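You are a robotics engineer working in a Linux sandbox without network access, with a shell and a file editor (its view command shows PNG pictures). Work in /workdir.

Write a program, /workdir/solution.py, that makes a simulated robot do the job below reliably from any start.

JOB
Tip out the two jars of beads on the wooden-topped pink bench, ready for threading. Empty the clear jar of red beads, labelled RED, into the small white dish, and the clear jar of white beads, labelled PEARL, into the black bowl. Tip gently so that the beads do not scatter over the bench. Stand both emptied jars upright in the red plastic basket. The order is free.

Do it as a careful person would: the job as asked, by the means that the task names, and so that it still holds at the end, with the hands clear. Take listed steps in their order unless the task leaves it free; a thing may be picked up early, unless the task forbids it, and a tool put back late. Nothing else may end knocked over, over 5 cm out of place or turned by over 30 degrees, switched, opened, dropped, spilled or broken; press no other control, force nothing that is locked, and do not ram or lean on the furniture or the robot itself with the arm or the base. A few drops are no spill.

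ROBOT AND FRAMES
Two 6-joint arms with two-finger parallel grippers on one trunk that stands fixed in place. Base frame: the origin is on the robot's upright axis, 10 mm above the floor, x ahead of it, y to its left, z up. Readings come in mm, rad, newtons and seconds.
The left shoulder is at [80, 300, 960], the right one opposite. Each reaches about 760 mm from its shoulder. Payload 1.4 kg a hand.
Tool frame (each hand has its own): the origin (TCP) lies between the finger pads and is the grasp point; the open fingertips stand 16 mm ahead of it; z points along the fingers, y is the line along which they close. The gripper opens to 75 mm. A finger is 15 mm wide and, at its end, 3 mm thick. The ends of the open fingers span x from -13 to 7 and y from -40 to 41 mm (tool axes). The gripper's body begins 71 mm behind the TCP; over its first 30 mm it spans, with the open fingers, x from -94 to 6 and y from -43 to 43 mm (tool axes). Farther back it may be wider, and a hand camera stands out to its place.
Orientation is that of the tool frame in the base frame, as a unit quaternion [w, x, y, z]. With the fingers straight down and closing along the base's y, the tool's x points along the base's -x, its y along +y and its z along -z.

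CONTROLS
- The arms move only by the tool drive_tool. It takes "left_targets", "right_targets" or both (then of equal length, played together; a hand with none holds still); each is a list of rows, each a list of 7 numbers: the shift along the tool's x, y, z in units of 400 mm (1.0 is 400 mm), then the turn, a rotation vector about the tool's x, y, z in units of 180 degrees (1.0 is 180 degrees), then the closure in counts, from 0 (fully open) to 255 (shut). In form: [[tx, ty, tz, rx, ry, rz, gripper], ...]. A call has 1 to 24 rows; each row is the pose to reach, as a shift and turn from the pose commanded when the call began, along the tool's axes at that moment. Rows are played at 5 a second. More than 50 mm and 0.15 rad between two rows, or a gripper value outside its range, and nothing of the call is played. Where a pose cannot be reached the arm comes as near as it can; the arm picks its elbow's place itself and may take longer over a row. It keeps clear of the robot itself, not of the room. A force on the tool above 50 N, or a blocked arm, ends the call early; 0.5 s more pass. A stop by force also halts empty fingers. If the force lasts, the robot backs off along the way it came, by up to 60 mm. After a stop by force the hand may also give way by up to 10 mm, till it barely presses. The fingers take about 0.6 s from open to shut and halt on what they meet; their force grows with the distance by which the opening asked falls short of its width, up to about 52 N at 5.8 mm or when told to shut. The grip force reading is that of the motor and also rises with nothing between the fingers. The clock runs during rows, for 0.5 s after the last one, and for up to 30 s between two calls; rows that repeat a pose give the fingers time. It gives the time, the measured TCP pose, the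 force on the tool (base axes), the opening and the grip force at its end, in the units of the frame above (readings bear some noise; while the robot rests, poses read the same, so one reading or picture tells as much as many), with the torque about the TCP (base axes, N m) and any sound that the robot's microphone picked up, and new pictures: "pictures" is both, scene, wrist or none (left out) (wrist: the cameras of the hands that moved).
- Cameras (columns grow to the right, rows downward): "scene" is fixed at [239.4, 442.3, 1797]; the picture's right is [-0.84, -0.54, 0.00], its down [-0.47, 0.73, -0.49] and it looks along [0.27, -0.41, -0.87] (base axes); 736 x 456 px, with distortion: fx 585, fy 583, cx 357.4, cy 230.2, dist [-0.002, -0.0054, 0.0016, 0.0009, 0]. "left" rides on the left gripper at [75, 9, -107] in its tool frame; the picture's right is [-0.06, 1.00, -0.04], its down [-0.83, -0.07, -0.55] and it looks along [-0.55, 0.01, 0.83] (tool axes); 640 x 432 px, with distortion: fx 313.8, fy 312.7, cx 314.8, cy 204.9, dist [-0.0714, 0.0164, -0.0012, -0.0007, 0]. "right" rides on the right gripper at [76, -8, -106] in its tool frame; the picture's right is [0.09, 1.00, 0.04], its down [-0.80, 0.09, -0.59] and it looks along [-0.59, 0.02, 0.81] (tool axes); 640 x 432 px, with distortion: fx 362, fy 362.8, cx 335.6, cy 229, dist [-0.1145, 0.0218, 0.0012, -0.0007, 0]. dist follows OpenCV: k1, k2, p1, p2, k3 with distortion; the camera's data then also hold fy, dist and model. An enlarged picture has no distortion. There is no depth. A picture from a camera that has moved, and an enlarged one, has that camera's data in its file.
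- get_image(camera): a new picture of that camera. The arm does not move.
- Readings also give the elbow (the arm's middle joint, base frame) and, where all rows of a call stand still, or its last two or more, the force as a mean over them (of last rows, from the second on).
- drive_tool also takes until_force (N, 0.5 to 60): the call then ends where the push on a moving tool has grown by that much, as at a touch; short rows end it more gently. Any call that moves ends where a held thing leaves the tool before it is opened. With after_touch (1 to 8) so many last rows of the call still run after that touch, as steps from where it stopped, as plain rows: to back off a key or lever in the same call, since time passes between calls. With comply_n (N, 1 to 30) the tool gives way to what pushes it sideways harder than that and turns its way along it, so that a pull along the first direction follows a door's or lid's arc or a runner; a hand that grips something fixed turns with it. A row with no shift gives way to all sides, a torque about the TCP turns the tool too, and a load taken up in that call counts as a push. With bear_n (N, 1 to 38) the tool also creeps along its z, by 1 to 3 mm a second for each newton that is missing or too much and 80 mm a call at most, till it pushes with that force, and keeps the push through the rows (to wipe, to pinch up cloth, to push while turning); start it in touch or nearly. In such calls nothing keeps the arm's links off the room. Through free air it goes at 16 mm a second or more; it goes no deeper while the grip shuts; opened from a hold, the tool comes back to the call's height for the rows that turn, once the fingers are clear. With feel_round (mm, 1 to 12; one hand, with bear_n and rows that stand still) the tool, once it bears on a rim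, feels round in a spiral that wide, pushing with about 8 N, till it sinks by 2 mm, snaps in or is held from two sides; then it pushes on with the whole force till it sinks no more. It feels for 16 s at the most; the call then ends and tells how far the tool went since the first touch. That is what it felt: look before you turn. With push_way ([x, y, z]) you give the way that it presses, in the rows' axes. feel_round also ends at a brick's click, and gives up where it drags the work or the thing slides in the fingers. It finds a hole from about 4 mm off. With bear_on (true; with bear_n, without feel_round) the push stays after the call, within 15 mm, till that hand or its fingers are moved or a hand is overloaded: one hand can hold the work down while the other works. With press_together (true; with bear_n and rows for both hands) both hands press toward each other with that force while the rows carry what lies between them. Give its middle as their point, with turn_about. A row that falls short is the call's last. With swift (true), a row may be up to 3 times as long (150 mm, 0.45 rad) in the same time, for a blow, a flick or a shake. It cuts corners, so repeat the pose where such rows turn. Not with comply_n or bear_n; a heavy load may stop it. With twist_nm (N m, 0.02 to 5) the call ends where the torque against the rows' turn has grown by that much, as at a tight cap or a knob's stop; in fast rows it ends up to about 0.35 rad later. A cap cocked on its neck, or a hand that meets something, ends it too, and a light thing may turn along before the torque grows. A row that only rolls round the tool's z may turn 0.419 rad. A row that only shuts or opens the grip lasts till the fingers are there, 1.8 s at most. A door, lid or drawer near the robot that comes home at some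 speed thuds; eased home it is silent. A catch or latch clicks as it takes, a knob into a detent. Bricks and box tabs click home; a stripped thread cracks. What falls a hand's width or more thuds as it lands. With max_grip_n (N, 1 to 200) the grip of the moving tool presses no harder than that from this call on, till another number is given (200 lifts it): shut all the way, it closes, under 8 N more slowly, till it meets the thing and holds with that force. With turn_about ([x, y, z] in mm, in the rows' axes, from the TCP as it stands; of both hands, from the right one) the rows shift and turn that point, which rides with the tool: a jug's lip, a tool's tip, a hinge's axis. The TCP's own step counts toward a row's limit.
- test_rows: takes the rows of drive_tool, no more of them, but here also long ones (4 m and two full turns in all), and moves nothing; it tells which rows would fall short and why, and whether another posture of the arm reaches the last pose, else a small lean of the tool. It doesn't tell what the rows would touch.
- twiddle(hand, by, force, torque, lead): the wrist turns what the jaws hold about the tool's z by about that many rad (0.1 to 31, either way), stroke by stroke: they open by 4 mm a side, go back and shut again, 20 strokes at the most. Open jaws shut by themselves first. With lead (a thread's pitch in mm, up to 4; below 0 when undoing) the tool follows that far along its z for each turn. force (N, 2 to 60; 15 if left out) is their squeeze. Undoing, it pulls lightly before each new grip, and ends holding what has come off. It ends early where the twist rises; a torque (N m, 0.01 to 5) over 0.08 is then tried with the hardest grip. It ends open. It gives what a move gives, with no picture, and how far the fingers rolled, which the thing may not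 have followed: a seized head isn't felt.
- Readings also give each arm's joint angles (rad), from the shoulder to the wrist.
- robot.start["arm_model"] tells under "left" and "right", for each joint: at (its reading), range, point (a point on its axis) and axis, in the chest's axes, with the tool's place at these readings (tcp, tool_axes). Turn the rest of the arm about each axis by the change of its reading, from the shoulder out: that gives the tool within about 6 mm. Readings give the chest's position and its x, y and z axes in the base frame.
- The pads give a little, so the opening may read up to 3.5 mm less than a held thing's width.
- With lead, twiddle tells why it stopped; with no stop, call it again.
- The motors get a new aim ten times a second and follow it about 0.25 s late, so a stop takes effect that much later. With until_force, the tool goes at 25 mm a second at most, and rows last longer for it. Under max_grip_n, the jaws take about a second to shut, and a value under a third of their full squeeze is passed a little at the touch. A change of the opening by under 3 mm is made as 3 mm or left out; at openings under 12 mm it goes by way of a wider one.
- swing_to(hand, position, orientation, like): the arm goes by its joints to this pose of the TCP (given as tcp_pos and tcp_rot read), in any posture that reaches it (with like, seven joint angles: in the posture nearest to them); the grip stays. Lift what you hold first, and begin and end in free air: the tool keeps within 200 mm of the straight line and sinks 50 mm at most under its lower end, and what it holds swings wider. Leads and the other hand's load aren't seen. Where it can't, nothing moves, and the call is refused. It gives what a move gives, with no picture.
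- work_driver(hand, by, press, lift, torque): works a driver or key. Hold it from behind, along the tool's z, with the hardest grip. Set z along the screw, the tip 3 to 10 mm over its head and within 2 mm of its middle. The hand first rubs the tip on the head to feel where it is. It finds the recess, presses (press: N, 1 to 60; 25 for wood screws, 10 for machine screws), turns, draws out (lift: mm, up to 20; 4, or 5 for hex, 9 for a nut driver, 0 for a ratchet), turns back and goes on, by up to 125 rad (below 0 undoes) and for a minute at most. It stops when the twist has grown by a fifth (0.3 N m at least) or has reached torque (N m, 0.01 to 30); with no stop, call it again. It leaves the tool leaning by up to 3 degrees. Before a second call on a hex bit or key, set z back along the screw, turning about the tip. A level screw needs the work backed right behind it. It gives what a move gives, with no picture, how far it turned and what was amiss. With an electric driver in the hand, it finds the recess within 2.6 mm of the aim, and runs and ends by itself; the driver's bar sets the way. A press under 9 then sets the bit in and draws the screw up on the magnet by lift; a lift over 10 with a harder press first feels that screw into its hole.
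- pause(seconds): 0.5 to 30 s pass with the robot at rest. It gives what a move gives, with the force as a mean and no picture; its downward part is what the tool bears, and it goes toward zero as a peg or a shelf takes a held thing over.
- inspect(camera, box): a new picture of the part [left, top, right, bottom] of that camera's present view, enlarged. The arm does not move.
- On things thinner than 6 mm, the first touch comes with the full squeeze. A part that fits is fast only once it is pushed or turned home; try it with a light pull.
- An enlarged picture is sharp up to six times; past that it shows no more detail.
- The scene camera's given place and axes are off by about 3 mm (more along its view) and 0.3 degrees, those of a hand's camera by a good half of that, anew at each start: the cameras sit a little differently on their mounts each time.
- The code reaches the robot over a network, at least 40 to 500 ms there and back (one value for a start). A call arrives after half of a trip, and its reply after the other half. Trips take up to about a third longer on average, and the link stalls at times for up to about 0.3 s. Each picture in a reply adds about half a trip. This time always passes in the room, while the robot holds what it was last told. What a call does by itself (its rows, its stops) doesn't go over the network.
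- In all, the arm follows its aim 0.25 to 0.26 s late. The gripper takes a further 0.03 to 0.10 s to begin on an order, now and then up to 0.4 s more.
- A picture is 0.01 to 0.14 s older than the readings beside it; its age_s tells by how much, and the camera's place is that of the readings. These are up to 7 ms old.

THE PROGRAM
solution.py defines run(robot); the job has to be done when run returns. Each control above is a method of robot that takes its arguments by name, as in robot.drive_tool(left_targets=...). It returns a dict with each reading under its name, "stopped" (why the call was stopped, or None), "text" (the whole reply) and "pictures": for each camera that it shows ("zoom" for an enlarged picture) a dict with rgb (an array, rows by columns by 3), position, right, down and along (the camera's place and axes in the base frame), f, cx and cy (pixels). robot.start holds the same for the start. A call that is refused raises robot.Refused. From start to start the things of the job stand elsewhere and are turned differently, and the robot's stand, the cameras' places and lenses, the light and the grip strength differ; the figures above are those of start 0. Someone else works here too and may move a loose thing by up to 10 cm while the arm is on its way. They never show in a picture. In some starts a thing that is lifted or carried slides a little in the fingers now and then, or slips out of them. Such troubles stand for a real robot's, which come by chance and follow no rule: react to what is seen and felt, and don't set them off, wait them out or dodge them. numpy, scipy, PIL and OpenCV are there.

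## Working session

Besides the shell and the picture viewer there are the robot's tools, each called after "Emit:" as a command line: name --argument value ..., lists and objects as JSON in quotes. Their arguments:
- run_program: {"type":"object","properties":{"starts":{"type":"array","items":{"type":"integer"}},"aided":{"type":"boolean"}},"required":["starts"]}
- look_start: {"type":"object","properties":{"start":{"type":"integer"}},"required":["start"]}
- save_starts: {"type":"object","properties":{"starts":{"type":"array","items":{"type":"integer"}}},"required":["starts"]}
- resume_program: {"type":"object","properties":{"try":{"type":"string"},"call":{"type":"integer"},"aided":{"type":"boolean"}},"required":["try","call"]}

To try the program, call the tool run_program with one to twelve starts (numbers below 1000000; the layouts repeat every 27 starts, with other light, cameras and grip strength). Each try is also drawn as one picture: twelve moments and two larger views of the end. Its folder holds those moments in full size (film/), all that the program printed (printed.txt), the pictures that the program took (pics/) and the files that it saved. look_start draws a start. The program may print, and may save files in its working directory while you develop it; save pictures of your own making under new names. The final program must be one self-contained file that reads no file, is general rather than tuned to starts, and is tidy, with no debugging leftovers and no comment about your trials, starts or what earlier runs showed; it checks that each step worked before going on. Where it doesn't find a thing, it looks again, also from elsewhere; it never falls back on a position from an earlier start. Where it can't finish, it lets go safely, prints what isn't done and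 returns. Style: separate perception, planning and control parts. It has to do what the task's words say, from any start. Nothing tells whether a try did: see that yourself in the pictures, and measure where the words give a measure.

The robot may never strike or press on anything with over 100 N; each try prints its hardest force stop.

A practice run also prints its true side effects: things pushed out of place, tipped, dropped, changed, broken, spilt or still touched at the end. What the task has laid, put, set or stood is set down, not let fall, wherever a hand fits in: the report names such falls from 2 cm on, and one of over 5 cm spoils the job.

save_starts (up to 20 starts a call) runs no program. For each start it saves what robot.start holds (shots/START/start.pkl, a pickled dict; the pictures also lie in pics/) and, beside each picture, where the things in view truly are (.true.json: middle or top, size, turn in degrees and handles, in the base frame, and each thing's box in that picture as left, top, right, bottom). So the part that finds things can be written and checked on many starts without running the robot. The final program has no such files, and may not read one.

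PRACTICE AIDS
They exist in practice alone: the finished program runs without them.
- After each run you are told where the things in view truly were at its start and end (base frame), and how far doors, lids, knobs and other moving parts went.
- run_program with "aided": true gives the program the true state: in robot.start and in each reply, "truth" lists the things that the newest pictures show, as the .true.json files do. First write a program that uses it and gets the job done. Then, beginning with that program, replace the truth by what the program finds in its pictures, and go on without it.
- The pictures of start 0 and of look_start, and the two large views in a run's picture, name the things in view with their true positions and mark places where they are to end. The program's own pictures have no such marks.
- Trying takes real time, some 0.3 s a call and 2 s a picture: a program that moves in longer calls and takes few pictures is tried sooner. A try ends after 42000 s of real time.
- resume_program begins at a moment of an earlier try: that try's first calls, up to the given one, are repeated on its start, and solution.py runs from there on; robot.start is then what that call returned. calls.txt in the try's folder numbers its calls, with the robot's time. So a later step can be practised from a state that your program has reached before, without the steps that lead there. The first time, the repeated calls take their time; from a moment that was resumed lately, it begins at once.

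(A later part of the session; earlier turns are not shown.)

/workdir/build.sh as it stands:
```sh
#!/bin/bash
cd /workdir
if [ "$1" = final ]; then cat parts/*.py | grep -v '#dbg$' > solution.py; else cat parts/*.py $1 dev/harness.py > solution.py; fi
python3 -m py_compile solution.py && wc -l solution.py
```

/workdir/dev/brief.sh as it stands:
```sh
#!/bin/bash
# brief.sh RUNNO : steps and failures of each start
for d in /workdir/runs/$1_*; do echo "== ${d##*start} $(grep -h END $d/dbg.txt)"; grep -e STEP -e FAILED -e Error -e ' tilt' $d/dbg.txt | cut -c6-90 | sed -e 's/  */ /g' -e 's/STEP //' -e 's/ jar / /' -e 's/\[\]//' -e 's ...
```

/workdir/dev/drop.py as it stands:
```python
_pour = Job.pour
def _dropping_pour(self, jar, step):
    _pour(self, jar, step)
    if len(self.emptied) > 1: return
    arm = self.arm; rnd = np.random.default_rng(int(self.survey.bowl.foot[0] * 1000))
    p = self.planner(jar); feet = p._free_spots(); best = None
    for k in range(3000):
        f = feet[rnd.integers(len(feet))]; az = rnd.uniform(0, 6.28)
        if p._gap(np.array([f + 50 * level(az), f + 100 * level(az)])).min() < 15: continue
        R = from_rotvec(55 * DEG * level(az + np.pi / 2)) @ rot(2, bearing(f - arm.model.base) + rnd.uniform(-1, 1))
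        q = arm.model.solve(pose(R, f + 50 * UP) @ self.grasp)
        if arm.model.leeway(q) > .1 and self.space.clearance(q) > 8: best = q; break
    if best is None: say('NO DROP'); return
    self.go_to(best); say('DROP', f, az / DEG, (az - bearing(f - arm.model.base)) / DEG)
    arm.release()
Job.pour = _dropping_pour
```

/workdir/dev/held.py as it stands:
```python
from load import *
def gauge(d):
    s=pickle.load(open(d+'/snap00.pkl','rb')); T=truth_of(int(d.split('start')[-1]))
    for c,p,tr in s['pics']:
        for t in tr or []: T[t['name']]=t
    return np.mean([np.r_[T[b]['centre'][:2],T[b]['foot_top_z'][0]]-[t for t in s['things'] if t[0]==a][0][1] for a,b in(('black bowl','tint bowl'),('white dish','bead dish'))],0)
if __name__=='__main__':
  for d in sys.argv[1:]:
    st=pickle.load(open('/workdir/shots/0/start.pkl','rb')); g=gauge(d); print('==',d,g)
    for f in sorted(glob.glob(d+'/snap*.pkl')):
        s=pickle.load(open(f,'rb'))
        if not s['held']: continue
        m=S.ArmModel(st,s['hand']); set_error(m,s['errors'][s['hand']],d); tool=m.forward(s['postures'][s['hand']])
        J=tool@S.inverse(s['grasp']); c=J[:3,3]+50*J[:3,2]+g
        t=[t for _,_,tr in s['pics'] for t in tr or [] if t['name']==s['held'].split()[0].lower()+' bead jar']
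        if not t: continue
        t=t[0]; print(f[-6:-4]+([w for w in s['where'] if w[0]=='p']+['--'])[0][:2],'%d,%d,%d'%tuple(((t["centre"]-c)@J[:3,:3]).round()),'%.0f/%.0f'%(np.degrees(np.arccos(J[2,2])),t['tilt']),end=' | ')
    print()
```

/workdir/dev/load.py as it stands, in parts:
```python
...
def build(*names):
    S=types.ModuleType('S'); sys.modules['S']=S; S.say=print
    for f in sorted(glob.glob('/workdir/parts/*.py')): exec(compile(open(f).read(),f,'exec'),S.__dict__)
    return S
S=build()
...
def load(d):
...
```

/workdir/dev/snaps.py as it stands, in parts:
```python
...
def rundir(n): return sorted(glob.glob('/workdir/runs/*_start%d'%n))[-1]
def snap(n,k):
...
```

Emit:
run_program --starts '[203,213,209,212,214,190]' --aided true

```text
start 203: the program ran to its end; ended at 536 s after 254 calls; force stops 0; side effects: none; picture: runs/015_start203/film.png
truly, at the start (base frame, mm): red bead jar middle [701.0, 23.0, 900.0], turned 87.0 degrees; bead dish middle [390.0, 166.0, 870.0], turned 79.0 degrees; narrow red basket top [426.0, -264.0, 853.0], turned 170.0 degrees; pearl bead jar middle [794.0, 155.0, 900.0], turned 56.0 degrees; tint bowl middle [432.0, -48.0, 877.0], turned 133.0 degrees; plastic basket middle [426.0, -264.0, 879.0], turned 170.0 degrees; lace roll middle [411.0, -510.0, 864.0], turned 160.0 degrees; spool winder switch middle [623.0, -272.0, 902.0], slid to -0.0 (shut 0.0, open 2.0); bead spoon middle [616.0, 153.0, 857.0], turned -147.0 degrees; thread spool winder middle [667.0, -216.0, 951.0], turned -89.0 degrees; spool winder spindle middle [698.0, -265.0, 910.0], turned to -0.0 degrees (shut 0.0, open 360.0); perfume box middle [562.0, 40.0, 912.0], turned -27.0 degrees; empty spool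 middle [396.0, -608.0, 876.0], turned 125.0 degrees; lace bench second upper drawer middle [496.0, -426.0, 583.0], slid to 0.0 (shut 0.0, open 340.0); empty spool middle [429.0, -650.0, 876.0], turned -179.0 degrees; lace meter zero key middle [568.0, -610.0, 912.0], slid to -0.0 (shut 0.0, open 2.0)
truly, at the end (base frame, mm): red bead jar middle [390.0, -296.0, 904.0], turned 139.0 degrees; bead dish middle [390.0, 166.0, 870.0], turned 79.0 degrees; pearl bead jar middle [438.0, -187.0, 904.0], turned 18.0 degrees; tint bowl middle [432.0, -48.0, 877.0], turned 133.0 degrees; plastic basket middle [426.0, -264.0, 879.0], turned 170.0 degrees; lace roll middle [411.0, -510.0, 864.0], turned 160.0 degrees; broad bangle middle [159.0, 636.0, 858.0], turned -179.0 degrees; empty spool middle [396.0, -608.0, 876.0], turned 125.0 degrees
truly, parts that move: spool winder switch slides from 0 (shut) to 2 (open) mm: -0 at the start, -0 to -0 on the way, -0 at the end; spool winder spindle turns from 0 (shut) to 360 (open) degrees: -0 at the start, -0 to -0 on the way, -0 at the end; lace bench second upper drawer slides from 0 (shut) to 340 (open) mm: 0 at the start, 0 to 0 on the way, 0 at the end; lace meter zero key slides from 0 (shut) to 2 (open) mm: -0 at the start, -0 to -0 on the way, -0 at the end; black sequins drawer slides from 0 (shut) to 115 (open) mm: 0 at the start, 0 to 0 on the way, 0 at the end; white sequins drawer slides from 0 (shut) to 115 (open) mm: 0 at the start, 0 to 0 on the way, 0 at the end; blue sequins drawer slides from 0 (shut) to 115 (open) mm: -0 at the start, -0 to -0 on the way, -0 at the end; gold sequins drawer slides from 0 (shut) to 115 (open) mm: 0 at the start, 0 to 0 on the way, 0 at the end
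Planning anew: the RED jar has slipped out of the fingers.
Planning anew: the left arm stopped: stopped in row 7 (left hand): the held thing left the tool; the commanded pose is now the measured one.
Planning anew: the PEARL jar has slipped out of the fingers.
Planning anew: the PEARL jar is not seen upright where it was put.

start 213: the program ran to its end; ended at 568 s after 225 calls; force stops 0; side effects: delivery item tipped; delivery item was pushed out of place; picture: runs/015_start213/film.png
truly, at the start (base frame, mm): red bead jar middle [773.0, 5.0, 904.0], turned 134.0 degrees; bead dish middle [429.0, 148.0, 874.0], turned 170.0 degrees; narrow red basket top [427.0, -297.0, 858.0], turned -179.0 degrees; pearl bead jar middle [724.0, -128.0, 904.0], turned -111.0 degrees; tint bowl middle [467.0, -11.0, 882.0], turned 49.0 degrees; plastic basket middle [427.0, -297.0, 884.0], turned -179.0 degrees; spool winder switch middle [583.0, -334.0, 906.0], slid to -0.0 (shut 0.0, open 2.0); lace roll middle [377.0, -523.0, 868.0], turned 167.0 degrees; thread spool winder middle [633.0, -284.0, 955.0], turned -96.0 degrees; bead spoon middle [620.0, 136.0, 861.0], turned 169.0 degrees; spool winder spindle middle [658.0, -337.0, 915.0], turned to -0.0 degrees (shut 0.0, open 360.0); lace bench second upper drawer middle [439.0, -473.0, 588.0], slid to 0.0 (shut 0.0, open 340.0); perfume box middle [625.0, 14.0, 917.0], turned 91.0 degrees; lace meter zero key middle [490.0, -664.0, 916.0], slid to -0.0 (shut 0.0, open 2.0); thread spool winder cord middle [817.0, -350.0, 874.0]
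truly, at the end (base frame, mm): red bead jar middle [423.0, -223.0, 908.0], turned 34.0 degrees; bead dish middle [429.0, 148.0, 874.0], turned 170.0 degrees; narrow red basket top [427.0, -297.0, 858.0], turned -179.0 degrees; pearl bead jar middle [433.0, -349.0, 908.0], turned -137.0 degrees; tint bowl middle [467.0, -11.0, 882.0], turned 49.0 degrees; plastic basket middle [427.0, -297.0, 884.0], turned -179.0 degrees; lace roll middle [377.0, -523.0, 868.0], turned 167.0 degrees; spool winder switch middle [583.0, -334.0, 906.0], slid to -0.0 (shut 0.0, open 2.0); empty spool middle [352.0, -638.0, 880.0], turned 174.0 degrees
truly, parts that move: spool winder switch slides from 0 (shut) to 2 (open) mm: -0 at the start, -0 to -0 on the way, -0 at the end; spool winder spindle turns from 0 (shut) to 360 (open) degrees: -0 at the start, -0 to -0 on the way, -0 at the end; lace bench second upper drawer slides from 0 (shut) to 340 (open) mm: 0 at the start, 0 to 0 on the way, 0 at the end; lace meter zero key slides from 0 (shut) to 2 (open) mm: -0 at the start, -0 to -0 on the way, -0 at the end; orange sequins drawer slides from 0 (shut) to 115 (open) mm: -0 at the start, -0 to -0 on the way, -0 at the end; gold sequins drawer slides from 0 (shut) to 115 (open) mm: 0 at the start, 0 to 0 on the way, 0 at the end; black sequins drawer slides from 0 (shut) to 115 (open) mm: 0 at the start, 0 to 0 on the way, 0 at the end; teal sequins drawer slides from 0 (shut) to 115 (open) mm: 0 at the start, 0 to 0 on the way, 0 at the end
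Planning anew: something on the bench has been moved.

start 209: the program ran to its end; ended at 470 s after 209 calls; force stops 0; side effects: none; picture: runs/015_start209/film.png
truly, at the start (base frame, mm): red bead jar middle [779.0, -39.0, 894.0], turned 97.0 degrees; bead dish middle [418.0, 103.0, 864.0], turned 127.0 degrees; narrow red basket top [433.0, -211.0, 848.0], turned 170.0 degrees; pearl bead jar middle [723.0, 144.0, 894.0], turned 142.0 degrees; tint bowl middle [556.0, 32.0, 872.0], turned -110.0 degrees; plastic basket middle [433.0, -211.0, 874.0], turned 170.0 degrees; spool winder switch middle [593.0, -278.0, 896.0], slid to -0.0 (shut 0.0, open 2.0); bead spoon middle [582.0, 147.0, 851.0], turned -149.0 degrees; thread spool winder middle [642.0, -227.0, 945.0], turned -94.0 degrees; lace roll middle [384.0, -498.0, 859.0], turned -161.0 degrees; spool winder spindle middle [668.0, -279.0, 905.0], turned to -0.0 degrees (shut 0.0, open 360.0); body spray can middle [652.0, -65.0, 929.0], turned -48.0 degrees; lace bench second upper drawer middle [452.0, -420.0, 578.0], slid to 0.0 (shut 0.0, open 340.0); lace meter zero key middle [507.0, -609.0, 906.0], slid to -0.0 (shut 0.0, open 2.0); empty spool middle [365.0, -637.0, 870.0], turned 176.0 degrees; thread spool winder cord middle [827.0, -288.0, 864.0]
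truly, at the end (base frame, mm): red bead jar middle [394.0, -261.0, 898.0], turned 91.0 degrees; bead dish middle [418.0, 103.0, 864.0], turned 127.0 degrees; narrow red basket top [433.0, -211.0, 848.0], turned 170.0 degrees; pearl bead jar middle [449.0, -139.0, 898.0], turned 22.0 degrees; tint bowl middle [556.0, 32.0, 872.0], turned -110.0 degrees; plastic basket middle [433.0, -211.0, 874.0], turned 170.0 degrees; lace roll middle [384.0, -498.0, 859.0], turned -161.0 degrees; empty spool middle [323.0, -607.0, 870.0], turned 148.0 degrees; empty spool middle [365.0, -637.0, 870.0], turned 176.0 degrees; spool winder switch middle [593.0, -278.0, 896.0], slid to -0.0 (shut 0.0, open 2.0)
truly, parts that move: spool winder switch slides from 0 (shut) to 2 (open) mm: -0 at the start, -0 to -0 on the way, -0 at the end; spool winder spindle turns from 0 (shut) to 360 (open) degrees: -0 at the start, -0 to -0 on the way, -0 at the end; lace bench second upper drawer slides from 0 (shut) to 340 (open) mm: 0 at the start, 0 to 0 on the way, 0 at the end; lace meter zero key slides from 0 (shut) to 2 (open) mm: -0 at the start, -0 to -0 on the way, -0 at the end; orange sequins drawer slides from 0 (shut) to 115 (open) mm: -0 at the start, -0 to -0 on the way, -0 at the end; rose sequins drawer slides from 0 (shut) to 115 (open) mm: 0 at the start, 0 to 0 on the way, 0 at the end; white sequins drawer slides from 0 (shut) to 115 (open) mm: 0 at the start, 0 to 0 on the way, 0 at the end; purple sequins drawer slides from 0 (shut) to 115 (open) mm: 0 at the start, 0 to 0 on the way, 0 at the end
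Planning anew: the PEARL jar has slipped out of the fingers.
Planning anew: the left arm stopped: stopped in row 5 (left hand): the held thing left the tool; the commanded pose is now the measured one.
Planning anew: the RED jar has slipped out of the fingers.

start 212: the program ran to its end; ended at 480 s after 237 calls; force stops 0; side effects: none; picture: runs/015_start212/film.png
truly, at the start (base frame, mm): bead dish middle [558.0, 43.0, 874.0], turned -13.0 degrees; narrow red basket top [420.0, -204.0, 858.0], turned -167.0 degrees; pearl bead jar middle [740.0, -70.0, 904.0], turned 43.0 degrees; tint bowl middle [418.0, 121.0, 882.0], turned -38.0 degrees; plastic basket middle [420.0, -204.0, 884.0], turned -167.0 degrees; bead spoon middle [554.0, 163.0, 861.0], turned 177.0 degrees; spool winder switch middle [599.0, -316.0, 906.0], slid to -0.0 (shut 0.0, open 2.0); lace roll middle [412.0, -483.0, 870.0], turned 160.0 degrees; thread spool winder middle [646.0, -262.0, 955.0], turned -92.0 degrees; spool winder spindle middle [674.0, -313.0, 915.0], turned to -0.0 degrees (shut 0.0, open 360.0); broad bangle middle [182.0, 615.0, 863.0], turned 178.0 degrees; lace bench second upper drawer middle [463.0, -463.0, 588.0], slid to 0.0 (shut 0.0, open 340.0); empty spool middle [447.0, -618.0, 879.0], turned -150.0 degrees; body spray can middle [812.0, -190.0, 939.0], turned 6.0 degrees; lace meter zero key middle [526.0, -650.0, 916.0], slid to -0.0 (shut 0.0, open 2.0)
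truly, at the end (base frame, mm): red bead jar middle [414.0, -263.0, 908.0], turned 165.0 degrees; bead dish middle [558.0, 43.0, 874.0], turned -13.0 degrees; narrow red basket top [420.0, -204.0, 858.0], turned -167.0 degrees; pearl bead jar middle [411.0, -148.0, 908.0], turned -81.0 degrees; tint bowl middle [418.0, 121.0, 882.0], turned -38.0 degrees; plastic basket middle [420.0, -204.0, 884.0], turned -167.0 degrees; lace roll middle [412.0, -483.0, 870.0], turned 160.0 degrees; broad bangle middle [182.0, 615.0, 863.0], turned 178.0 degrees; bead spoon middle [554.0, 163.0, 861.0], turned 177.0 degrees; spool winder switch middle [599.0, -316.0, 906.0], slid to -0.0 (shut 0.0, open 2.0)
truly, parts that move: spool winder switch slides from 0 (shut) to 2 (open) mm: -0 at the start, -0 to -0 on the way, -0 at the end; spool winder spindle turns from 0 (shut) to 360 (open) degrees: -0 at the start, -0 to -0 on the way, -0 at the end; lace bench second upper drawer slides from 0 (shut) to 340 (open) mm: 0 at the start, 0 to 0 on the way, 0 at the end; lace meter zero key slides from 0 (shut) to 2 (open) mm: -0 at the start, -0 to -0 on the way, -0 at the end; black sequins drawer slides from 0 (shut) to 115 (open) mm: -0 at the start, -0 to -0 on the way, -0 at the end; white sequins drawer slides from 0 (shut) to 115 (open) mm: 0 at the start, 0 to 0 on the way, 0 at the end; gold sequins drawer slides from 0 (shut) to 115 (open) mm: 0 at the start, 0 to 0 on the way, 0 at the end; orange sequins drawer slides from 0 (shut) to 115 (open) mm: 0 at the start, 0 to 0 on the way, 0 at the end
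Planning anew: the PEARL jar has slipped out of the fingers.

start 214: the program ran to its end; ended at 476 s after 243 calls; force stops 0; side effects: none; picture: runs/015_start214/film.png
truly, at the start (base frame, mm): red bead jar middle [784.0, 172.0, 902.0], turned 19.0 degrees; bead dish middle [463.0, -22.0, 872.0], turned -140.0 degrees; narrow red basket top [480.0, -284.0, 856.0], turned 25.0 degrees; pearl bead jar middle [678.0, -76.0, 902.0], turned -68.0 degrees; tint bowl middle [432.0, 123.0, 880.0], turned -84.0 degrees; plastic basket middle [480.0, -284.0, 882.0], turned 25.0 degrees; bead spoon middle [615.0, 120.0, 859.0], turned -149.0 degrees; lace roll middle [506.0, -493.0, 866.0], turned -171.0 degrees; spool winder switch middle [674.0, -306.0, 904.0], slid to -0.0 (shut 0.0, open 2.0); broad bangle middle [139.0, 562.0, 861.0], turned -175.0 degrees; empty spool middle [468.0, -633.0, 878.0], turned -143.0 degrees; bangle set middle [706.0, 62.0, 917.0], turned -172.0 degrees; thread spool winder middle [713.0, -247.0, 953.0], turned -85.0 degrees; lace bench second upper drawer middle [559.0, -470.0, 586.0], slid to 0.0 (shut 0.0, open 340.0); spool winder spindle middle [748.0, -294.0, 913.0], turned to -0.0 degrees (shut 0.0, open 360.0); empty spool middle [510.0, -699.0, 878.0], turned -175.0 degrees
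truly, at the end (base frame, mm): red bead jar middle [485.0, -345.0, 906.0], turned 41.0 degrees; bead dish middle [467.0, -31.0, 872.0], turned -146.0 degrees; pearl bead jar middle [463.0, -233.0, 906.0], turned -29.0 degrees; tint bowl middle [432.0, 123.0, 880.0], turned -84.0 degrees; plastic basket middle [480.0, -284.0, 882.0], turned 25.0 degrees; broad bangle middle [139.0, 562.0, 861.0], turned -175.0 degrees; lace roll middle [506.0, -493.0, 866.0], turned -171.0 degrees; polishing rouge bar middle [-14.0, 577.0, 865.0], turned -5.0 degrees
truly, parts that move: spool winder switch slides from 0 (shut) to 2 (open) mm: -0 at the start, -0 to -0 on the way, -0 at the end; lace bench second upper drawer slides from 0 (shut) to 340 (open) mm: 0 at the start, 0 to 0 on the way, 0 at the end; spool winder spindle turns from 0 (shut) to 360 (open) degrees: -0 at the start, -0 to -0 on the way, -0 at the end; orange sequins drawer slides from 0 (shut) to 115 (open) mm: 0 at the start, 0 to 0 on the way, 0 at the end; white sequins drawer slides from 0 (shut) to 115 (open) mm: 0 at the start, 0 to 0 on the way, 0 at the end; rose sequins drawer slides from 0 (shut) to 115 (open) mm: 0 at the start, 0 to 0 on the way, 0 at the end; purple sequins drawer slides from 0 (shut) to 115 (open) mm: 0 at the start, 0 to 0 on the way, 0 at the end; black sequins drawer slides from 0 (shut) to 115 (open) mm: 0 at the start, 0 to 0 on the way, 0 at the end
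Planning anew: the PEARL jar has slipped out of the fingers.
Planning anew: the left arm stopped: stopped in row 11 (left hand): the held thing left the tool; the commanded pose is now the measured one.
Planning anew: the RED jar has slipped out of the fingers.

start 190: the program ran to its end; ended at 473 s after 200 calls; force stops 0; side effects: none; picture: runs/015_start190/film.png
truly, at the start (base frame, mm): red bead jar middle [784.0, 110.0, 900.0], turned 145.0 degrees; bead dish middle [373.0, 198.0, 870.0], turned 110.0 degrees; narrow red basket top [406.0, -67.0, 854.0], turned -83.0 degrees; pearl bead jar middle [729.0, 224.0, 900.0], turned -170.0 degrees; tint bowl middle [502.0, 202.0, 877.0], turned -21.0 degrees; bead spoon middle [550.0, 305.0, 857.0], turned -180.0 degrees; lace roll middle [435.0, -366.0, 864.0], turned 133.0 degrees; plastic basket middle [406.0, -67.0, 880.0], turned -83.0 degrees; empty spool middle [447.0, -515.0, 877.0], turned -175.0 degrees; empty spool middle [451.0, -565.0, 877.0], turned -175.0 degrees; spool winder switch middle [615.0, -173.0, 902.0], slid to -0.0 (shut 0.0, open 2.0); shampoo bottle middle [639.0, 66.0, 947.0], turned 54.0 degrees; lace meter zero key middle [587.0, -514.0, 912.0], slid to -0.0 (shut 0.0, open 2.0); lace bench second upper drawer middle [500.0, -337.0, 584.0], slid to 0.0 (shut 0.0, open 340.0); thread spool winder middle [655.0, -114.0, 951.0], turned -85.0 degrees; spool winder spindle middle [689.0, -161.0, 910.0], turned to -0.0 degrees (shut 0.0, open 360.0)
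truly, at the end (base frame, mm): red bead jar middle [350.0, -47.0, 904.0], turned 104.0 degrees; bead dish middle [373.0, 198.0, 870.0], turned 110.0 degrees; narrow red basket top [406.0, -67.0, 854.0], turned -83.0 degrees; pearl bead jar middle [464.0, -61.0, 904.0], turned 159.0 degrees; tint bowl middle [502.0, 202.0, 877.0], turned -21.0 degrees; lace roll middle [435.0, -366.0, 864.0], turned 133.0 degrees; plastic basket middle [406.0, -67.0, 880.0], turned -83.0 degrees; empty spool middle [447.0, -515.0, 877.0], turned -175.0 degrees; bead spoon middle [550.0, 305.0, 857.0], turned -180.0 degrees; empty spool middle [451.0, -565.0, 877.0], turned -175.0 degrees
truly, parts that move: spool winder switch slides from 0 (shut) to 2 (open) mm: -0 at the start, -0 to -0 on the way, -0 at the end; lace meter zero key slides from 0 (shut) to 2 (open) mm: -0 at the start, -0 to -0 on the way, -0 at the end; lace bench second upper drawer slides from 0 (shut) to 340 (open) mm: 0 at the start, 0 to 0 on the way, 0 at the end; spool winder spindle turns from 0 (shut) to 360 (open) degrees: -0 at the start, -0 to -0 on the way, -0 at the end; orange sequins drawer slides from 0 (shut) to 115 (open) mm: 0 at the start, 0 to 0 on the way, 0 at the end; rose sequins drawer slides from 0 (shut) to 115 (open) mm: 0 at the start, 0 to 0 on the way, 0 at the end; white sequins drawer slides from 0 (shut) to 115 (open) mm: 0 at the start, 0 to 0 on the way, 0 at the end; purple sequins drawer slides from 0 (shut) to 115 (open) mm: 0 at the start, 0 to 0 on the way, 0 at the end
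Planning anew: the PEARL jar has slipped out of the fingers.
```

```bash
cd /workdir
dev/brief.sh 015; grep -h -e DROP -e fallen -e again -e '  at ' -e '  grip' runs/015_start{203,209,212,214,190,213}/dbg.txt | cut -c6-100 | sed 's/  */ /g' | tr '\n' '|'
```

```text
== 190 1043 END MB 653 cpu 111
39 PEARL pick l 0.32 p20 h88 s0 r673 y36|56 PEARL pour l 0.25 p20 h88 s-0 [264. 18.]| tilt 125|FAILED the PEARL has slipped out of the fingers|91 PEARL pick l 0.23 p20 h88 s0 r728 y0|107 PEARL stow l 0.03 p21 h87 s-1 r537 y-12|124 RED pick l 0.89 p18 h92 s18 r748 y-12|138 RED set down l 0.61 p18 h93 s18 r693 y-24|151 RED pick l 0.24 p20 h88 s0 r698 y-18|164 RED pour l 0.17 p20 h84 s-0 [ 72. -18.]| tilt 125|182 RED stow l 0.04 p20 h85 s-0 r446 y-12|
== 203 1194 END MB 672 cpu 129
39 RED pick l 1.17 p15 h88 s0 r697 y-42|56 RED pour l 0.32 p15 h86 s1 [252. 18.]| tilt 125|FAILED the RED has slipped out of the fingers|90 RED pick l 0.59 p15 h92 s18 r461 y-15|104 RED stow l 0.42 p13 h94 s18 r680 y0|122 PEARL pick l 1.26 p21 h92 s18 r748 y-6|FAILED the left arm stopped: stopped in row 7 (left hand): the held thing left the to|FAILED the PEARL has slipped out of the fingers|153 PEARL pick l 0.94 p20 h88 s0 r726 y-6|167 PEARL set down l 0.93 p18 h86 s4 r463 y12|185 PEARL pick r 0.55 p20 h88 s0 r545 y-33|200 PEARL pour r 0.50 p19 h88 s2 [132. -18.]| tilt 125|219 PEARL stow r 0.05 p19 h87 s3 r395 y-48|FAILED the PEARL is not seen upright where it was put|
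== 209 1036 END MB 652 cpu 109
41 PEARL pick l 0.79 p15 h88 s0 r680 y0|59 PEARL pour l 0.50 p14 h86 s3 [252. 36.]| tilt 125|FAILED the PEARL has slipped out of the fingers|91 PEARL pick l 0.03 p30 h88 s0 r642 y0|105 PEARL stow l 0.02 p29 h89 s0 r585 y-36|122 RED pick l 13.87 p6 h92 s28 r794 y-6|139 RED set down l 4.23 p6 h88 s29 r662 y0|FAILED the left arm stopped: stopped in row 5 (left hand): the held thing left the to|FAILED the RED has slipped out of the fingers|157 RED pick l 0.35 p35 h68 s0 r679 y-3|171 RED pour l 0.32 p34 h69 s-2 [72. 0.]| tilt 125|190 RED stow l 0.22 p34 h68 s4 r654 y12|
== 212 1086 END MB 665 cpu 133
40 PEARL pick r 0.76 p21 h92 s12 r717 y-15|55 PEARL set down r 0.74 p20 h94 s12 r591 y-48|66 PEARL pick l 0.39 p20 h88 s0 r663 y9|81 PEARL pour l 0.38 p20 h88 s-1 [ 60. -18.]| tilt 126|FAILED the PEARL has slipped out of the fingers|117 PEARL pick r 0.11 p20 h88 s0 r705 y12|133 PEARL stow r 0.04 p21 h87 s1 r378 y12|149 RED pick l 1.31 p15 h88 s0 r745 y0|165 RED pour l 1.14 p14 h83 s5 [240. 36.]| tilt 124|184 RED set down l 0.47 p18 h83 s6 r647 y24|203 RED pick r 0.02 p35 h88 s0 r611 y-42|219 RED stow r 0.02 p35 h86 s1 r346 y24|
== 213 1220 END MB 670 cpu 111
35 PEARL pick r 0.36 p20 h88 s0 r685 y-18|50 PEARL pour r 0.21 p19 h87 s1 [120. -18.]| tilt 125|70 PEARL stow r 0.05 p19 h88 s1 r371 y-24|88 RED pick r 6.89 p9 h92 s25 r774 y18|108 RED set down r 3.82 p12 h79 s26 r661 y-12|125 RED pick r 0.84 p35 h88 s0 r667 y0|FAILED something on the bench has been moved|142 RED pick r 0.83 p35 h88 s0 r668 y-6|157 RED set down r 0.57 p35 h86 s2 r503 y-36|173 RED pick l 0.22 p20 h88 s0 r607 y27|189 RED pour l 0.14 p18 h87 s3 [240. 18.]| tilt 125|207 RED stow l 0.02 p19 h87 s2 r638 y-12|
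== 214 1092 END MB 654 cpu 112
37 PEARL pick l 1.04 p20 h88 s0 r725 y-9|55 PEARL pour l 0.64 p19 h88 s2 [252. 18.]| tilt 124|FAILED the PEARL has slipped out of the fingers|90 PEARL pick r 0.05 p40 h88 s0 r543 y-63|106 PEARL stow r 0.02 p41 h88 s-0 r402 y-24|123 RED pick l 1.26 p20 h78 s0 r736 y0|139 RED pour l 1.34 p20 h76 s-1 [ 36. -36.]|FAILED the left arm stopped: stopped in row 11 (left hand): the held thing left the t|FAILED the RED has slipped out of the fingers|155 RED pick l 0.96 p30 h68 s0 r594 y0|170 RED pour l 0.98 p30 h65 s-1 [ 48. -18.]| tilt 122|192 RED set down l 0.41 p42 h66 s-7 r607 y36|207 RED pick r 0.03 p40 h88 s0 r635 y3|223 RED stow r 0.03 p42 h87 s-2 r419 y48|
 at [-0.52 0.64 86. ] [-0. 0. 88.] bend 0.24313408233448153| grip 69.4|DROP [430.23 67.63 850.42] 47.153667132988836 79.26734187945983| again RED jar 0.14 [56.53 24.87]| fallen? 0.61 [463.81 78.07 877.44] [0.78 0.62 0.07]| at [-16.51 -1.57 91.9 ] [-18. 0. 92.] bend 0.8581340823344816| grip 69.6| at [-17.73 -1.4 92.8 ] [-18. 0. 92.] bend 0.3641340823344815| grip 69.4| again PEARL jar 0.75 [-15.42 -0.32]| fallen? 0.76 [770.86 160.33 849.52] [ 0.02 -0.02 1. ]| at [-0.69 0.29 87.52] [-0. 0. 88.] bend 0.4881340823344815| grip 69.4| at [ 1.51 0.78 88.65] [-0. 0. 88.] bend 1.579945347799808| grip 70.0| again PEARL jar 0.65 [-0.51 2.15]| fallen? 0.65 [ 439.92 -187.57 851.18] [0. 0.01 1. ]| again RED jar 0.44 [-5.71 -2.64]| again PEARL jar 0.43 [-3.54 -6.63]| at [-0.92 -0.68 88.06] [-0. 0. 88.] bend 1.1127678708745128| grip 69.5|DROP [678.45 143.37 843.06] 258.39937235180463 272.60909288425296| again PEARL jar 0.75 [ 1.68 -4.71]| fallen? 0.75 [680.37 136.98 843.45] [0.01 0. 1. ]| at [ 0.18 -2.37 88.21] [-0. 0. 88.] bend 1.0547678708745127| grip 69.2| at [-27.99 0.85 92.66] [-28. 0. 92.] bend 0.2777678708745128|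 grip 65.5| again RED jar 0.77 [-22.26 7.86]| fallen? 0.77 [698.75 73.28 842.62] [ 0.03 -0.01 1. ]| at [-0.43 -1.98 68.43] [-0. 0. 68.] bend 0.5797678708745128| grip 69.2| again RED jar 0.74 [-3.24 -4.25]| again PEARL jar 0.74 [ 0.98 -1.76]| at [-11.99 -0.64 93.14] [-12. 0. 92.] bend 0.6077256657513225| grip 71.2| at [ 0.52 -0.02 88.08] [-0. 0. 88.] bend 1.170109616465322| grip 70.4|DROP [699.35 17.64 854.36] 229.61560543526875 253.45739137723865| again PEARL jar 0.72 [-6.67 -5.68]| fallen? 0.74 [689.62 11.53 855.79] [0.03 0. 1. ]| at [-1.96 -2.01 87.02] [-0. 0. 88.] bend 0.6817256657513225| grip 70.4| at [ 0.71 1.67 86.28] [-0. 0. 88.] bend 0.353109616465322| grip 69.2| at [-0.21 -0.93 87.06] [-0. 0. 88.] bend 0.6867256657513225| grip 69.6| again RED jar 0.32 [-1.08 -0.75]| again PEARL jar 0.38 [ -9.92 -10.68]| at [-1.03 0.41 88.88] [-0. 0. 88.] bend 0.4804455370955999| grip 70.1|DROP [545.08 -79.32 852.02] 62.224229752904975 100.24873052101084| again PEARL jar 0.69 [ 18.46 -15.75]| fallen? 0.72 [561.18 -95.85 854.93] [0. 0. 1.]| at [-0.98 0.67 89.37] [-0. 0. 88.] bend 0.6754264310822647| grip 70.1| at [ 0.82 -1.28 76.68] [-0. 0. 78.] bend 0.3374455370955999| grip 69.1| again RED jar 0.68 [55.29 -7.9 ]| fallen? 0.69 [645.76 207.41 851.57] [ 0.01 -0. 1. ]| at [-0.99 1.26 66.17] [-0. 0. 68.] bend 1.3724455370956| grip 69.4| at [ 0.18 1. 87.28] [-0. 0. 88.] bend 0.7574264310822647| grip 68.9| again RED jar 0.5 [-3.43 -6.44]| again PEARL jar 0.32 [ 3.25 -3.44]| at [ 0.7 -0.51 87.44] [-0. 0. 88.] bend 0.4559293543454468| grip 70.2|DROP [771.18 224.33 846.85] 146.5401168745587 152.63024535812912| again PEARL jar 0.63 [15.9 7.78]| fallen? 0.64 [784.02 232.36 846.21] [ 0.01 -0. 1. ]| at [-0.23 0.68 87.32] [-0. 0. 88.] bend 0.19492935434544684| grip 69.6| at [-20.17 -0.98 90.84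] [-18. 0. 92.] bend 0.23992935434544682| grip 69.3| at [ 0.38 -0.16 85.29] [-0. 0. 88.] bend 0.5089293543454468| grip 70.5| again RED jar 0.83 [5.71 5.53]| again PEARL jar 0.85 [4.73 4.7 ]| at [ 0.16 -1.45 88.12] [-0. 0. 88.] bend 0.9627470804462852| grip 70.2|NO DROP| at [-26.35 1.2 79.9 ] [-25. 0. 92.] bend 0.24174708044628512| grip 65.3| again RED jar 0.7 [ 0.73 -1.07]| fallen? 0.71 [696.73 -97.98 852.74] [-0. 0.01 1. ]| at [ 0.26 -1.65 87.37] [-0. 0. 88.] bend 0.5647470804462852| grip 70.2| at [ 1.36 0.14 89.87] [-0. 0. 88.] bend 1.2922646686212411| grip 70.2| again RED jar 0.68 [ 4.19 -12.7 ]| again PEARL jar 0.8 [ 0.82 -6.18]|
```

```bash
cd /workdir/dev && sed -n '/STEP 88/,/STEP 125/p' ../runs/015_start213/dbg.txt | cut -c1-120; python3 - <<'EOF'
from snaps import *
log=pickle.load(open(rundir(213)+'/log.pkl','rb'))
for i in range(88,130):
    nm,k,r=log[i]
    if nm=='get_image': print(i,k['camera'],[(t['name'][:4],t['centre'],t['tilt'],t['yaw']) for t in r.get('truth',[]) if t['name'] in('perfume box','red bead jar')])
    elif nm=='drive_tool': print(i,'drive',len(k.get('right_targets',[])),r['right_tcp_pos'],r['right_wrist_force'])
print([t for t in log[0][2]['truth'] if 'perfume' in t['name']])
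EOF
```

```text
 485 STEP 88 RED jar pick r 6.89 p9 h92 s25 r774 y18 @771,5
 485 route 40.0 [31. -5.] 10
 503   snap 12 90
 503   left? RED jar 0.41 0.41 [ 2.15 -2.25]
 524   snap 13 96
 525   servo [ 3.79 -3.27 -5.99] 0.24
 532   servo [ 1.75 -3.29  0.55] 0.23
 541   servo [ 3.18 -7.98  3.75] 0.22
 550   snap 14 104
 550   at [-26.35   1.2   79.9 ] [-25.   0.  92.] bend 0.24174708044628512
 556   grip 65.3
 563   seat [ 0.96 -1.67 -0.59  0.76] 0.23 65.3
 563   snap 15 107
 570 STEP 108 RED jar set down r 3.82 p12 h79 s26 r661 y-12 @690,-99
 570 route 10.0 [ 4. 16.] 10
 621   seat [-0.6  -0.93 -0.51 -0.02] 0.27 65.3
 644   lower [12.8  5.4  3.9 -0.8 -3.7 -5.2 -4. ]
 648   snap 16 121
 661   snap 17 124
 661   stands [ 2.42  1.97 -2.65] 0.3 aim [-4.82 -3.21  2.65]
 667 STEP 125 RED jar pick r 0.84 p35 h88 s0 r667 y0 @695,-96
88 drive 18 [662.2, -113.0, 1064.9] [-3.8, -0.5, 0.5]
89 right [('red ', [773.0, 5.0, 904.0], 0, 134.0), ('perf', [625.0, 14.0, 917.0], 0, 91.0)]
90 scene [('red ', [773.0, 5.0, 904.0], 0, 134.0), ('perf', [625.0, 14.0, 917.0], 0, 91.0)]
91 drive 16 [723.3, -37.7, 1009.1] [-7.2, -1.3, 3.4]
92 drive 3 [721.9, -32.2, 1009.6] [-3.7, -1.5, 2.9]
93 drive 3 [722.1, -32.1, 1009.4] [2.9, -1.3, 3.7]
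94 drive 3 [722.1, -31.7, 1008.4] [0.5, -0.5, 4.0]
95 right [('red ', [773.0, 5.0, 904.0], 0, 134.0), ('perf', [625.0, 15.0, 916.0], 0, 92.0)]
96 scene [('red ', [773.0, 5.0, 904.0], 0, 134.0), ('perf', [625.0, 15.0, 916.0], 0, 92.0)]
97 drive 6 [740.9, -29.9, 1010.7] [-8.5, -4.2, 4.6]
98 right [('red ', [773.0, 5.0, 904.0], 0, 134.0), ('perf', [633.0, 22.0, 919.0], 8, 91.0)]
99 drive 8 [759.4, -23.5, 966.7] [-13.9, -5.3, 3.6]
100 right [('red ', [773.0, 7.0, 904.0], 0, 136.0), ('perf', [603.0, 32.0, 875.0], 90, 92.0)]
101 drive 3 [763.4, -27.5, 974.2] [3.5, 1.9, -0.1]
102 drive 2 [763.6, -29.5, 970.3] [13.8, 5.5, -1.2]
103 drive 3 [763.5, -29.0, 971.9] [2.6, 1.0, -1.9]
104 right [('red ', [773.0, 7.0, 904.0], 0, 136.0), ('perf', [603.0, 32.0, 875.0], 90, 92.0)]
105 drive 7 [763.2, -29.3, 971.8] [-3.3, -1.2, -0.3]
106 drive 7 [742.6, -37.3, 994.1] [17.7, 7.1, -1.3]
107 right [('red ', [760.0, -6.0, 929.0], 1, 136.0), ('perf', [603.0, 32.0, 875.0], 90, 92.0)]
108 drive 20 [687.1, -47.8, 1092.4] [9.0, 4.6, -0.5]
109 drive 20 [589.0, -94.9, 1167.0] [5.4, 3.4, -0.4]
110 drive 20 [602.4, -103.1, 1108.2] [4.5, 2.1, 0.8]
111 drive 19 [639.5, -105.8, 989.7] [0.8, 0.8, 1.6]
112 right [('red ', [677.0, -101.0, 935.0], 1, 101.0), ('perf', [603.0, 32.0, 875.0], 90, 92.0)]
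113 drive 5 [657.6, -103.5, 978.0] [-5.4, -1.8, -0.1]
114 drive 2 [654.7, -101.1, 970.5] [-4.5, -4.1, 0.6]
115 drive 2 [655.0, -101.2, 968.4] [-0.8, -0.6, -0.7]
116 drive 2 [654.5, -100.1, 964.3] [2.4, 0.4, 1.4]
117 drive 2 [656.0, -102.8, 960.4] [0.2, -0.6, 0.1]
118 drive 2 [656.8, -103.1, 960.2] [-2.9, -0.7, 2.5]
119 drive 3 [656.8, -101.7, 960.9] [-2.1, 0.0, 3.3]
120 drive 2 [656.6, -101.2, 961.3] [0.6, -0.6, 1.7]
121 right [('red ', [696.0, -98.0, 907.0], 1, 102.0), ('perf', [603.0, 32.0, 875.0], 90, 92.0)]
122 drive 4 [656.8, -101.6, 961.3] [0.5, 0.9, 0.9]
123 drive 7 [627.0, -103.6, 972.2] [1.4, -0.2, -0.7]
124 right [('red ', [697.0, -97.0, 904.0], 0, 102.0), ('perf', [603.0, 32.0, 875.0], 90, 92.0)]
125 drive 16 [640.1, -112.1, 982.2] [-0.3, 2.0, 2.7]
126 right [('red ', [697.0, -97.0, 904.0], 0, 102.0), ('perf', [603.0, 32.0, 875.0], 90, 92.0)]
127 scene [('red ', [697.0, -97.0, 904.0], 0, 102.0), ('perf', [603.0, 32.0, 875.0], 90, 92.0)]
128 drive 4 [640.1, -112.1, 982.3] [-1.7, 0.6, 0.5]
129 right [('red ', [697.0, -97.0, 904.0], 0, 102.0), ('perf', [603.0, 32.0, 875.0], 90, 92.0)]
[{'name': 'perfume box', 'centre': [625.0, 14.0, 917.0], 'size': [70.0, 42.0, 125.0], 'yaw': 91.0, 'tilt': 0, 'foot_top_z': [854.0, 979.0]}]
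```

```bash
cd /workdir/dev && timeout 500 python3 t42.py ../runs/015_start* ; python3 - <<'EOF'
from snaps import *
for n in (213,209,190,203):
    o=snap(n,0)
    for h,m in o.models.items(): print(n,h,m.error[:6]/S.DEG,m.error[6:12]/S.DEG,m.shift,m.error[12:15],gauge(o.dir))
EOF
cat held.py | head -20
```

```text
190 l c [-16  -5  11] g [ 2 -2  3] q5 -0.7 0.80:-1,2,3 0.69:1,4,2 0.51:1,2,0 0.47:1,2,0
190 l c [-16  -3  11] g [ 2 -2  3] q5 0.0 0.83:0,4,4 0.63:2,3,2 0.31:0,2,-1 0.20:0,1,-2
190 l c [-16  -4  11] g [ 2 -2  3] q5 0.3 0.62:1,2,2 0.49:1,2,0 0.25:-1,0,-2 0.25:-1,0,-2
190 l c [-16  -3  11] g [ 2 -2  3] q5 0.4 0.95:1,2,3 0.78:1,3,2 0.53:1,1,0 0.52:1,2,0
203 l c [ 8  2 -4] g [ 0 -1 -1] q5 0.8 0.75:-1,1,3 0.61:0,-1,4 0.30:1,1,2 0.25:1,0,2
203 l c [ 8  1 -4] g [ 0 -1 -1] q5 0.1 0.81:-2,1,4 0.66:-1,0,5 0.30:1,-1,3 0.37:-1,0,1
203 l c [ 8  1 -4] g [ 0 -1 -1] q5 0.1 1.04:-1,0,4 0.84:-2,0,4 0.50:-3,0,3 0.50:-3,0,4
209 l c [9 0 1] g [0 1 1] q5 0.1 0.74:-2,-1,1 0.58:-2,-1,1 0.29:0,-7,1 0.29:0,-7,-1
209 l c [9 0 1] g [0 1 1] q5 0.1 1.06:-1,-1,0 0.88:-1,0,1 0.59:-2,0,1 0.59:-2,0,1
212 r c [3 3 6] g [0 2 0] q5 0.3 0.96:-1,1,4 0.82:0,1,4 0.62:0,1,5 0.62:0,1,5
212 r c [4 3 6] g [0 2 0] q5 -0.3 1.10:3,1,3 0.98:1,0,4 0.69:0,0,5 0.69:0,0,4
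212 l c [20  2  0] g [-1  1  0] q5 0.0 1.10:-2,0,7 0.83:0,1,6 0.36:-2,11,2 0.36:-1,10,2
212 r c [4 2 6] g [0 2 0] q5 0.7 0.91:1,2,1 0.82:0,0,2 0.71:-1,1,2 0.70:-1,1,2
213 r c [16 -5  3] g [1 0 0] q5 -0.4 0.81:-2,3,6 0.64:-3,7,5 0.27:-3,18,2 0.25:-3,16,-1
213 r c [16 -5  3] g [1 0 0] q5 0.1 1.11:1,-1,3 0.97:1,-1,4 0.66:-3,2,3 0.58:-3,6,2
214 l c [2 3 4] g [-2  1  0] q5 0.2 1.00:-1,1,2 0.81:0,1,3 0.49:1,2,4 0.49:1,2,4
214 r c [11 -5  1] g [0 3 0] q5 0.9 0.59:-2,1,0 0.64:-2,0,0 0.69:-1,2,1 0.69:-1,2,1
214 l c [3 2 4] g [-2  2  0] q5 0.0 0.97:-1,0,5 0.75:-1,-1,6 0.35:0,-2,6 0.35:0,-2,5
214 r c [11 -5  1] g [0 3 0] q5 -0.0 1.15:-2,0,1 0.98:-1,0,2 0.77:-1,0,2 0.77:-1,0,2
213 left [ 0.57  0.27  0.15  0.53  1.23 -1.86] [0.   0.05 0.06 0.33 0.29 0.  ] [3.97 0.58 7.24] [-1.43 -1.08  2.58] [ 0.63  0.36 -0.1 ]
213 right [ 0.49  1.25 -0.51  4.5   0.96  0.5 ] [0.   0.04 0.04 0.35 0.72 0.  ] [16.31 -0.21  3.12] [-2.9   0.34 -1.09] [ 0.63  0.36 -0.1 ]
209 left [-0.01 -0.11 -0.2   1.97 -0.44  1.92] [0.   0.05 0.05 0.3  0.84 0.  ] [ 7.87 -3.76  0.48] [-0.99 -1.11  0.09] [0.15 0.75 0.94]
209 right [-0.1  -0.31  0.12 -2.54 -0.44 -1.63] [0.   0.05 0.06 0.32 0.68 0.  ] [-8.73  0.06  4.04] [-0.69  1.19  0.09] [0.15 0.75 0.94]
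190 left [-0.23 -0.31  0.78 -5.16 -0.22  0.49] [0.   0.06 0.07 0.25 0.71 0.  ] [-17.93   1.27   8.17] [-2.37  1.03 -0.98] [ 1.42 -2.45  3.15]
190 right [-0.34 -0.26 -0.25 -3.38 -0.35  0.7 ] [0.   0.11 0.11 0.26 0.45 0.  ] [-15.48   2.17   4.61] [-3.25  2.2  -0.17] [ 1.42 -2.45  3.15]
203 left [ 0.49 -0.39 -0.33  1.93  1.21 -0.78] [0.   0.06 0.04 0.32 0.95 0.  ] [ 8.36  0.5  -2.12] [ 0.88 -0.68 -0.57] [-0.22 -0.86 -1.42]
203 right [ 0.56 -0.43  0.08  0.26  2.1   2.56] [0.   0.06 0.06 0.33 0.34 0.  ] [2.08 0.94 3.3 ] [-1.18  0.08  1.61] [-0.22 -0.86 -1.42]
from load import *
def gauge(d):
    s=pickle.load(open(d+'/snap00.pkl','rb')); T=truth_of(int(d.split('start')[-1]))
    for c,p,tr in s['pics']:
        for t in tr or []: T[t['name']]=t
    return np.mean([np.r_[T[b]['centre'][:2],T[b]['foot_top_z'][0]]-[t for t in s['things'] if t[0]==a][0][1] for a,b in(('black bowl','tint bowl'),('white dish','bead dish'))],0)
if __name__=='__main__':
  for d in sys.argv[1:]:
    st=pickle.load(open('/workdir/shots/0/start.pkl','rb')); g=gauge(d); print('==',d,g)
    for f in sorted(glob.glob(d+'/snap*.pkl')):
        s=pickle.load(open(f,'rb'))
        if not s['held']: continue
        m=S.ArmModel(st,s['hand']); set_error(m,s['errors'][s['hand']],d); tool=m.forward(s['postures'][s['hand']])
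        J=tool@S.inverse(s['grasp']); c=J[:3,3]+50*J[:3,2]+g
        t=[t for _,_,tr in s['pics'] for t in tr or [] if t['name']==s['held'].split()[0].lower()+' bead jar']
        if not t: continue
        t=t[0]; print(f[-6:-4]+([w for w in s['where'] if w[0]=='p']+['--'])[0][:2],'%d,%d,%d'%tuple(((t["centre"]-c)@J[:3,:3]).round()),'%.0f/%.0f'%(np.degrees(np.arccos(J[2,2])),t['tilt']),end=' | ')
    print()
```

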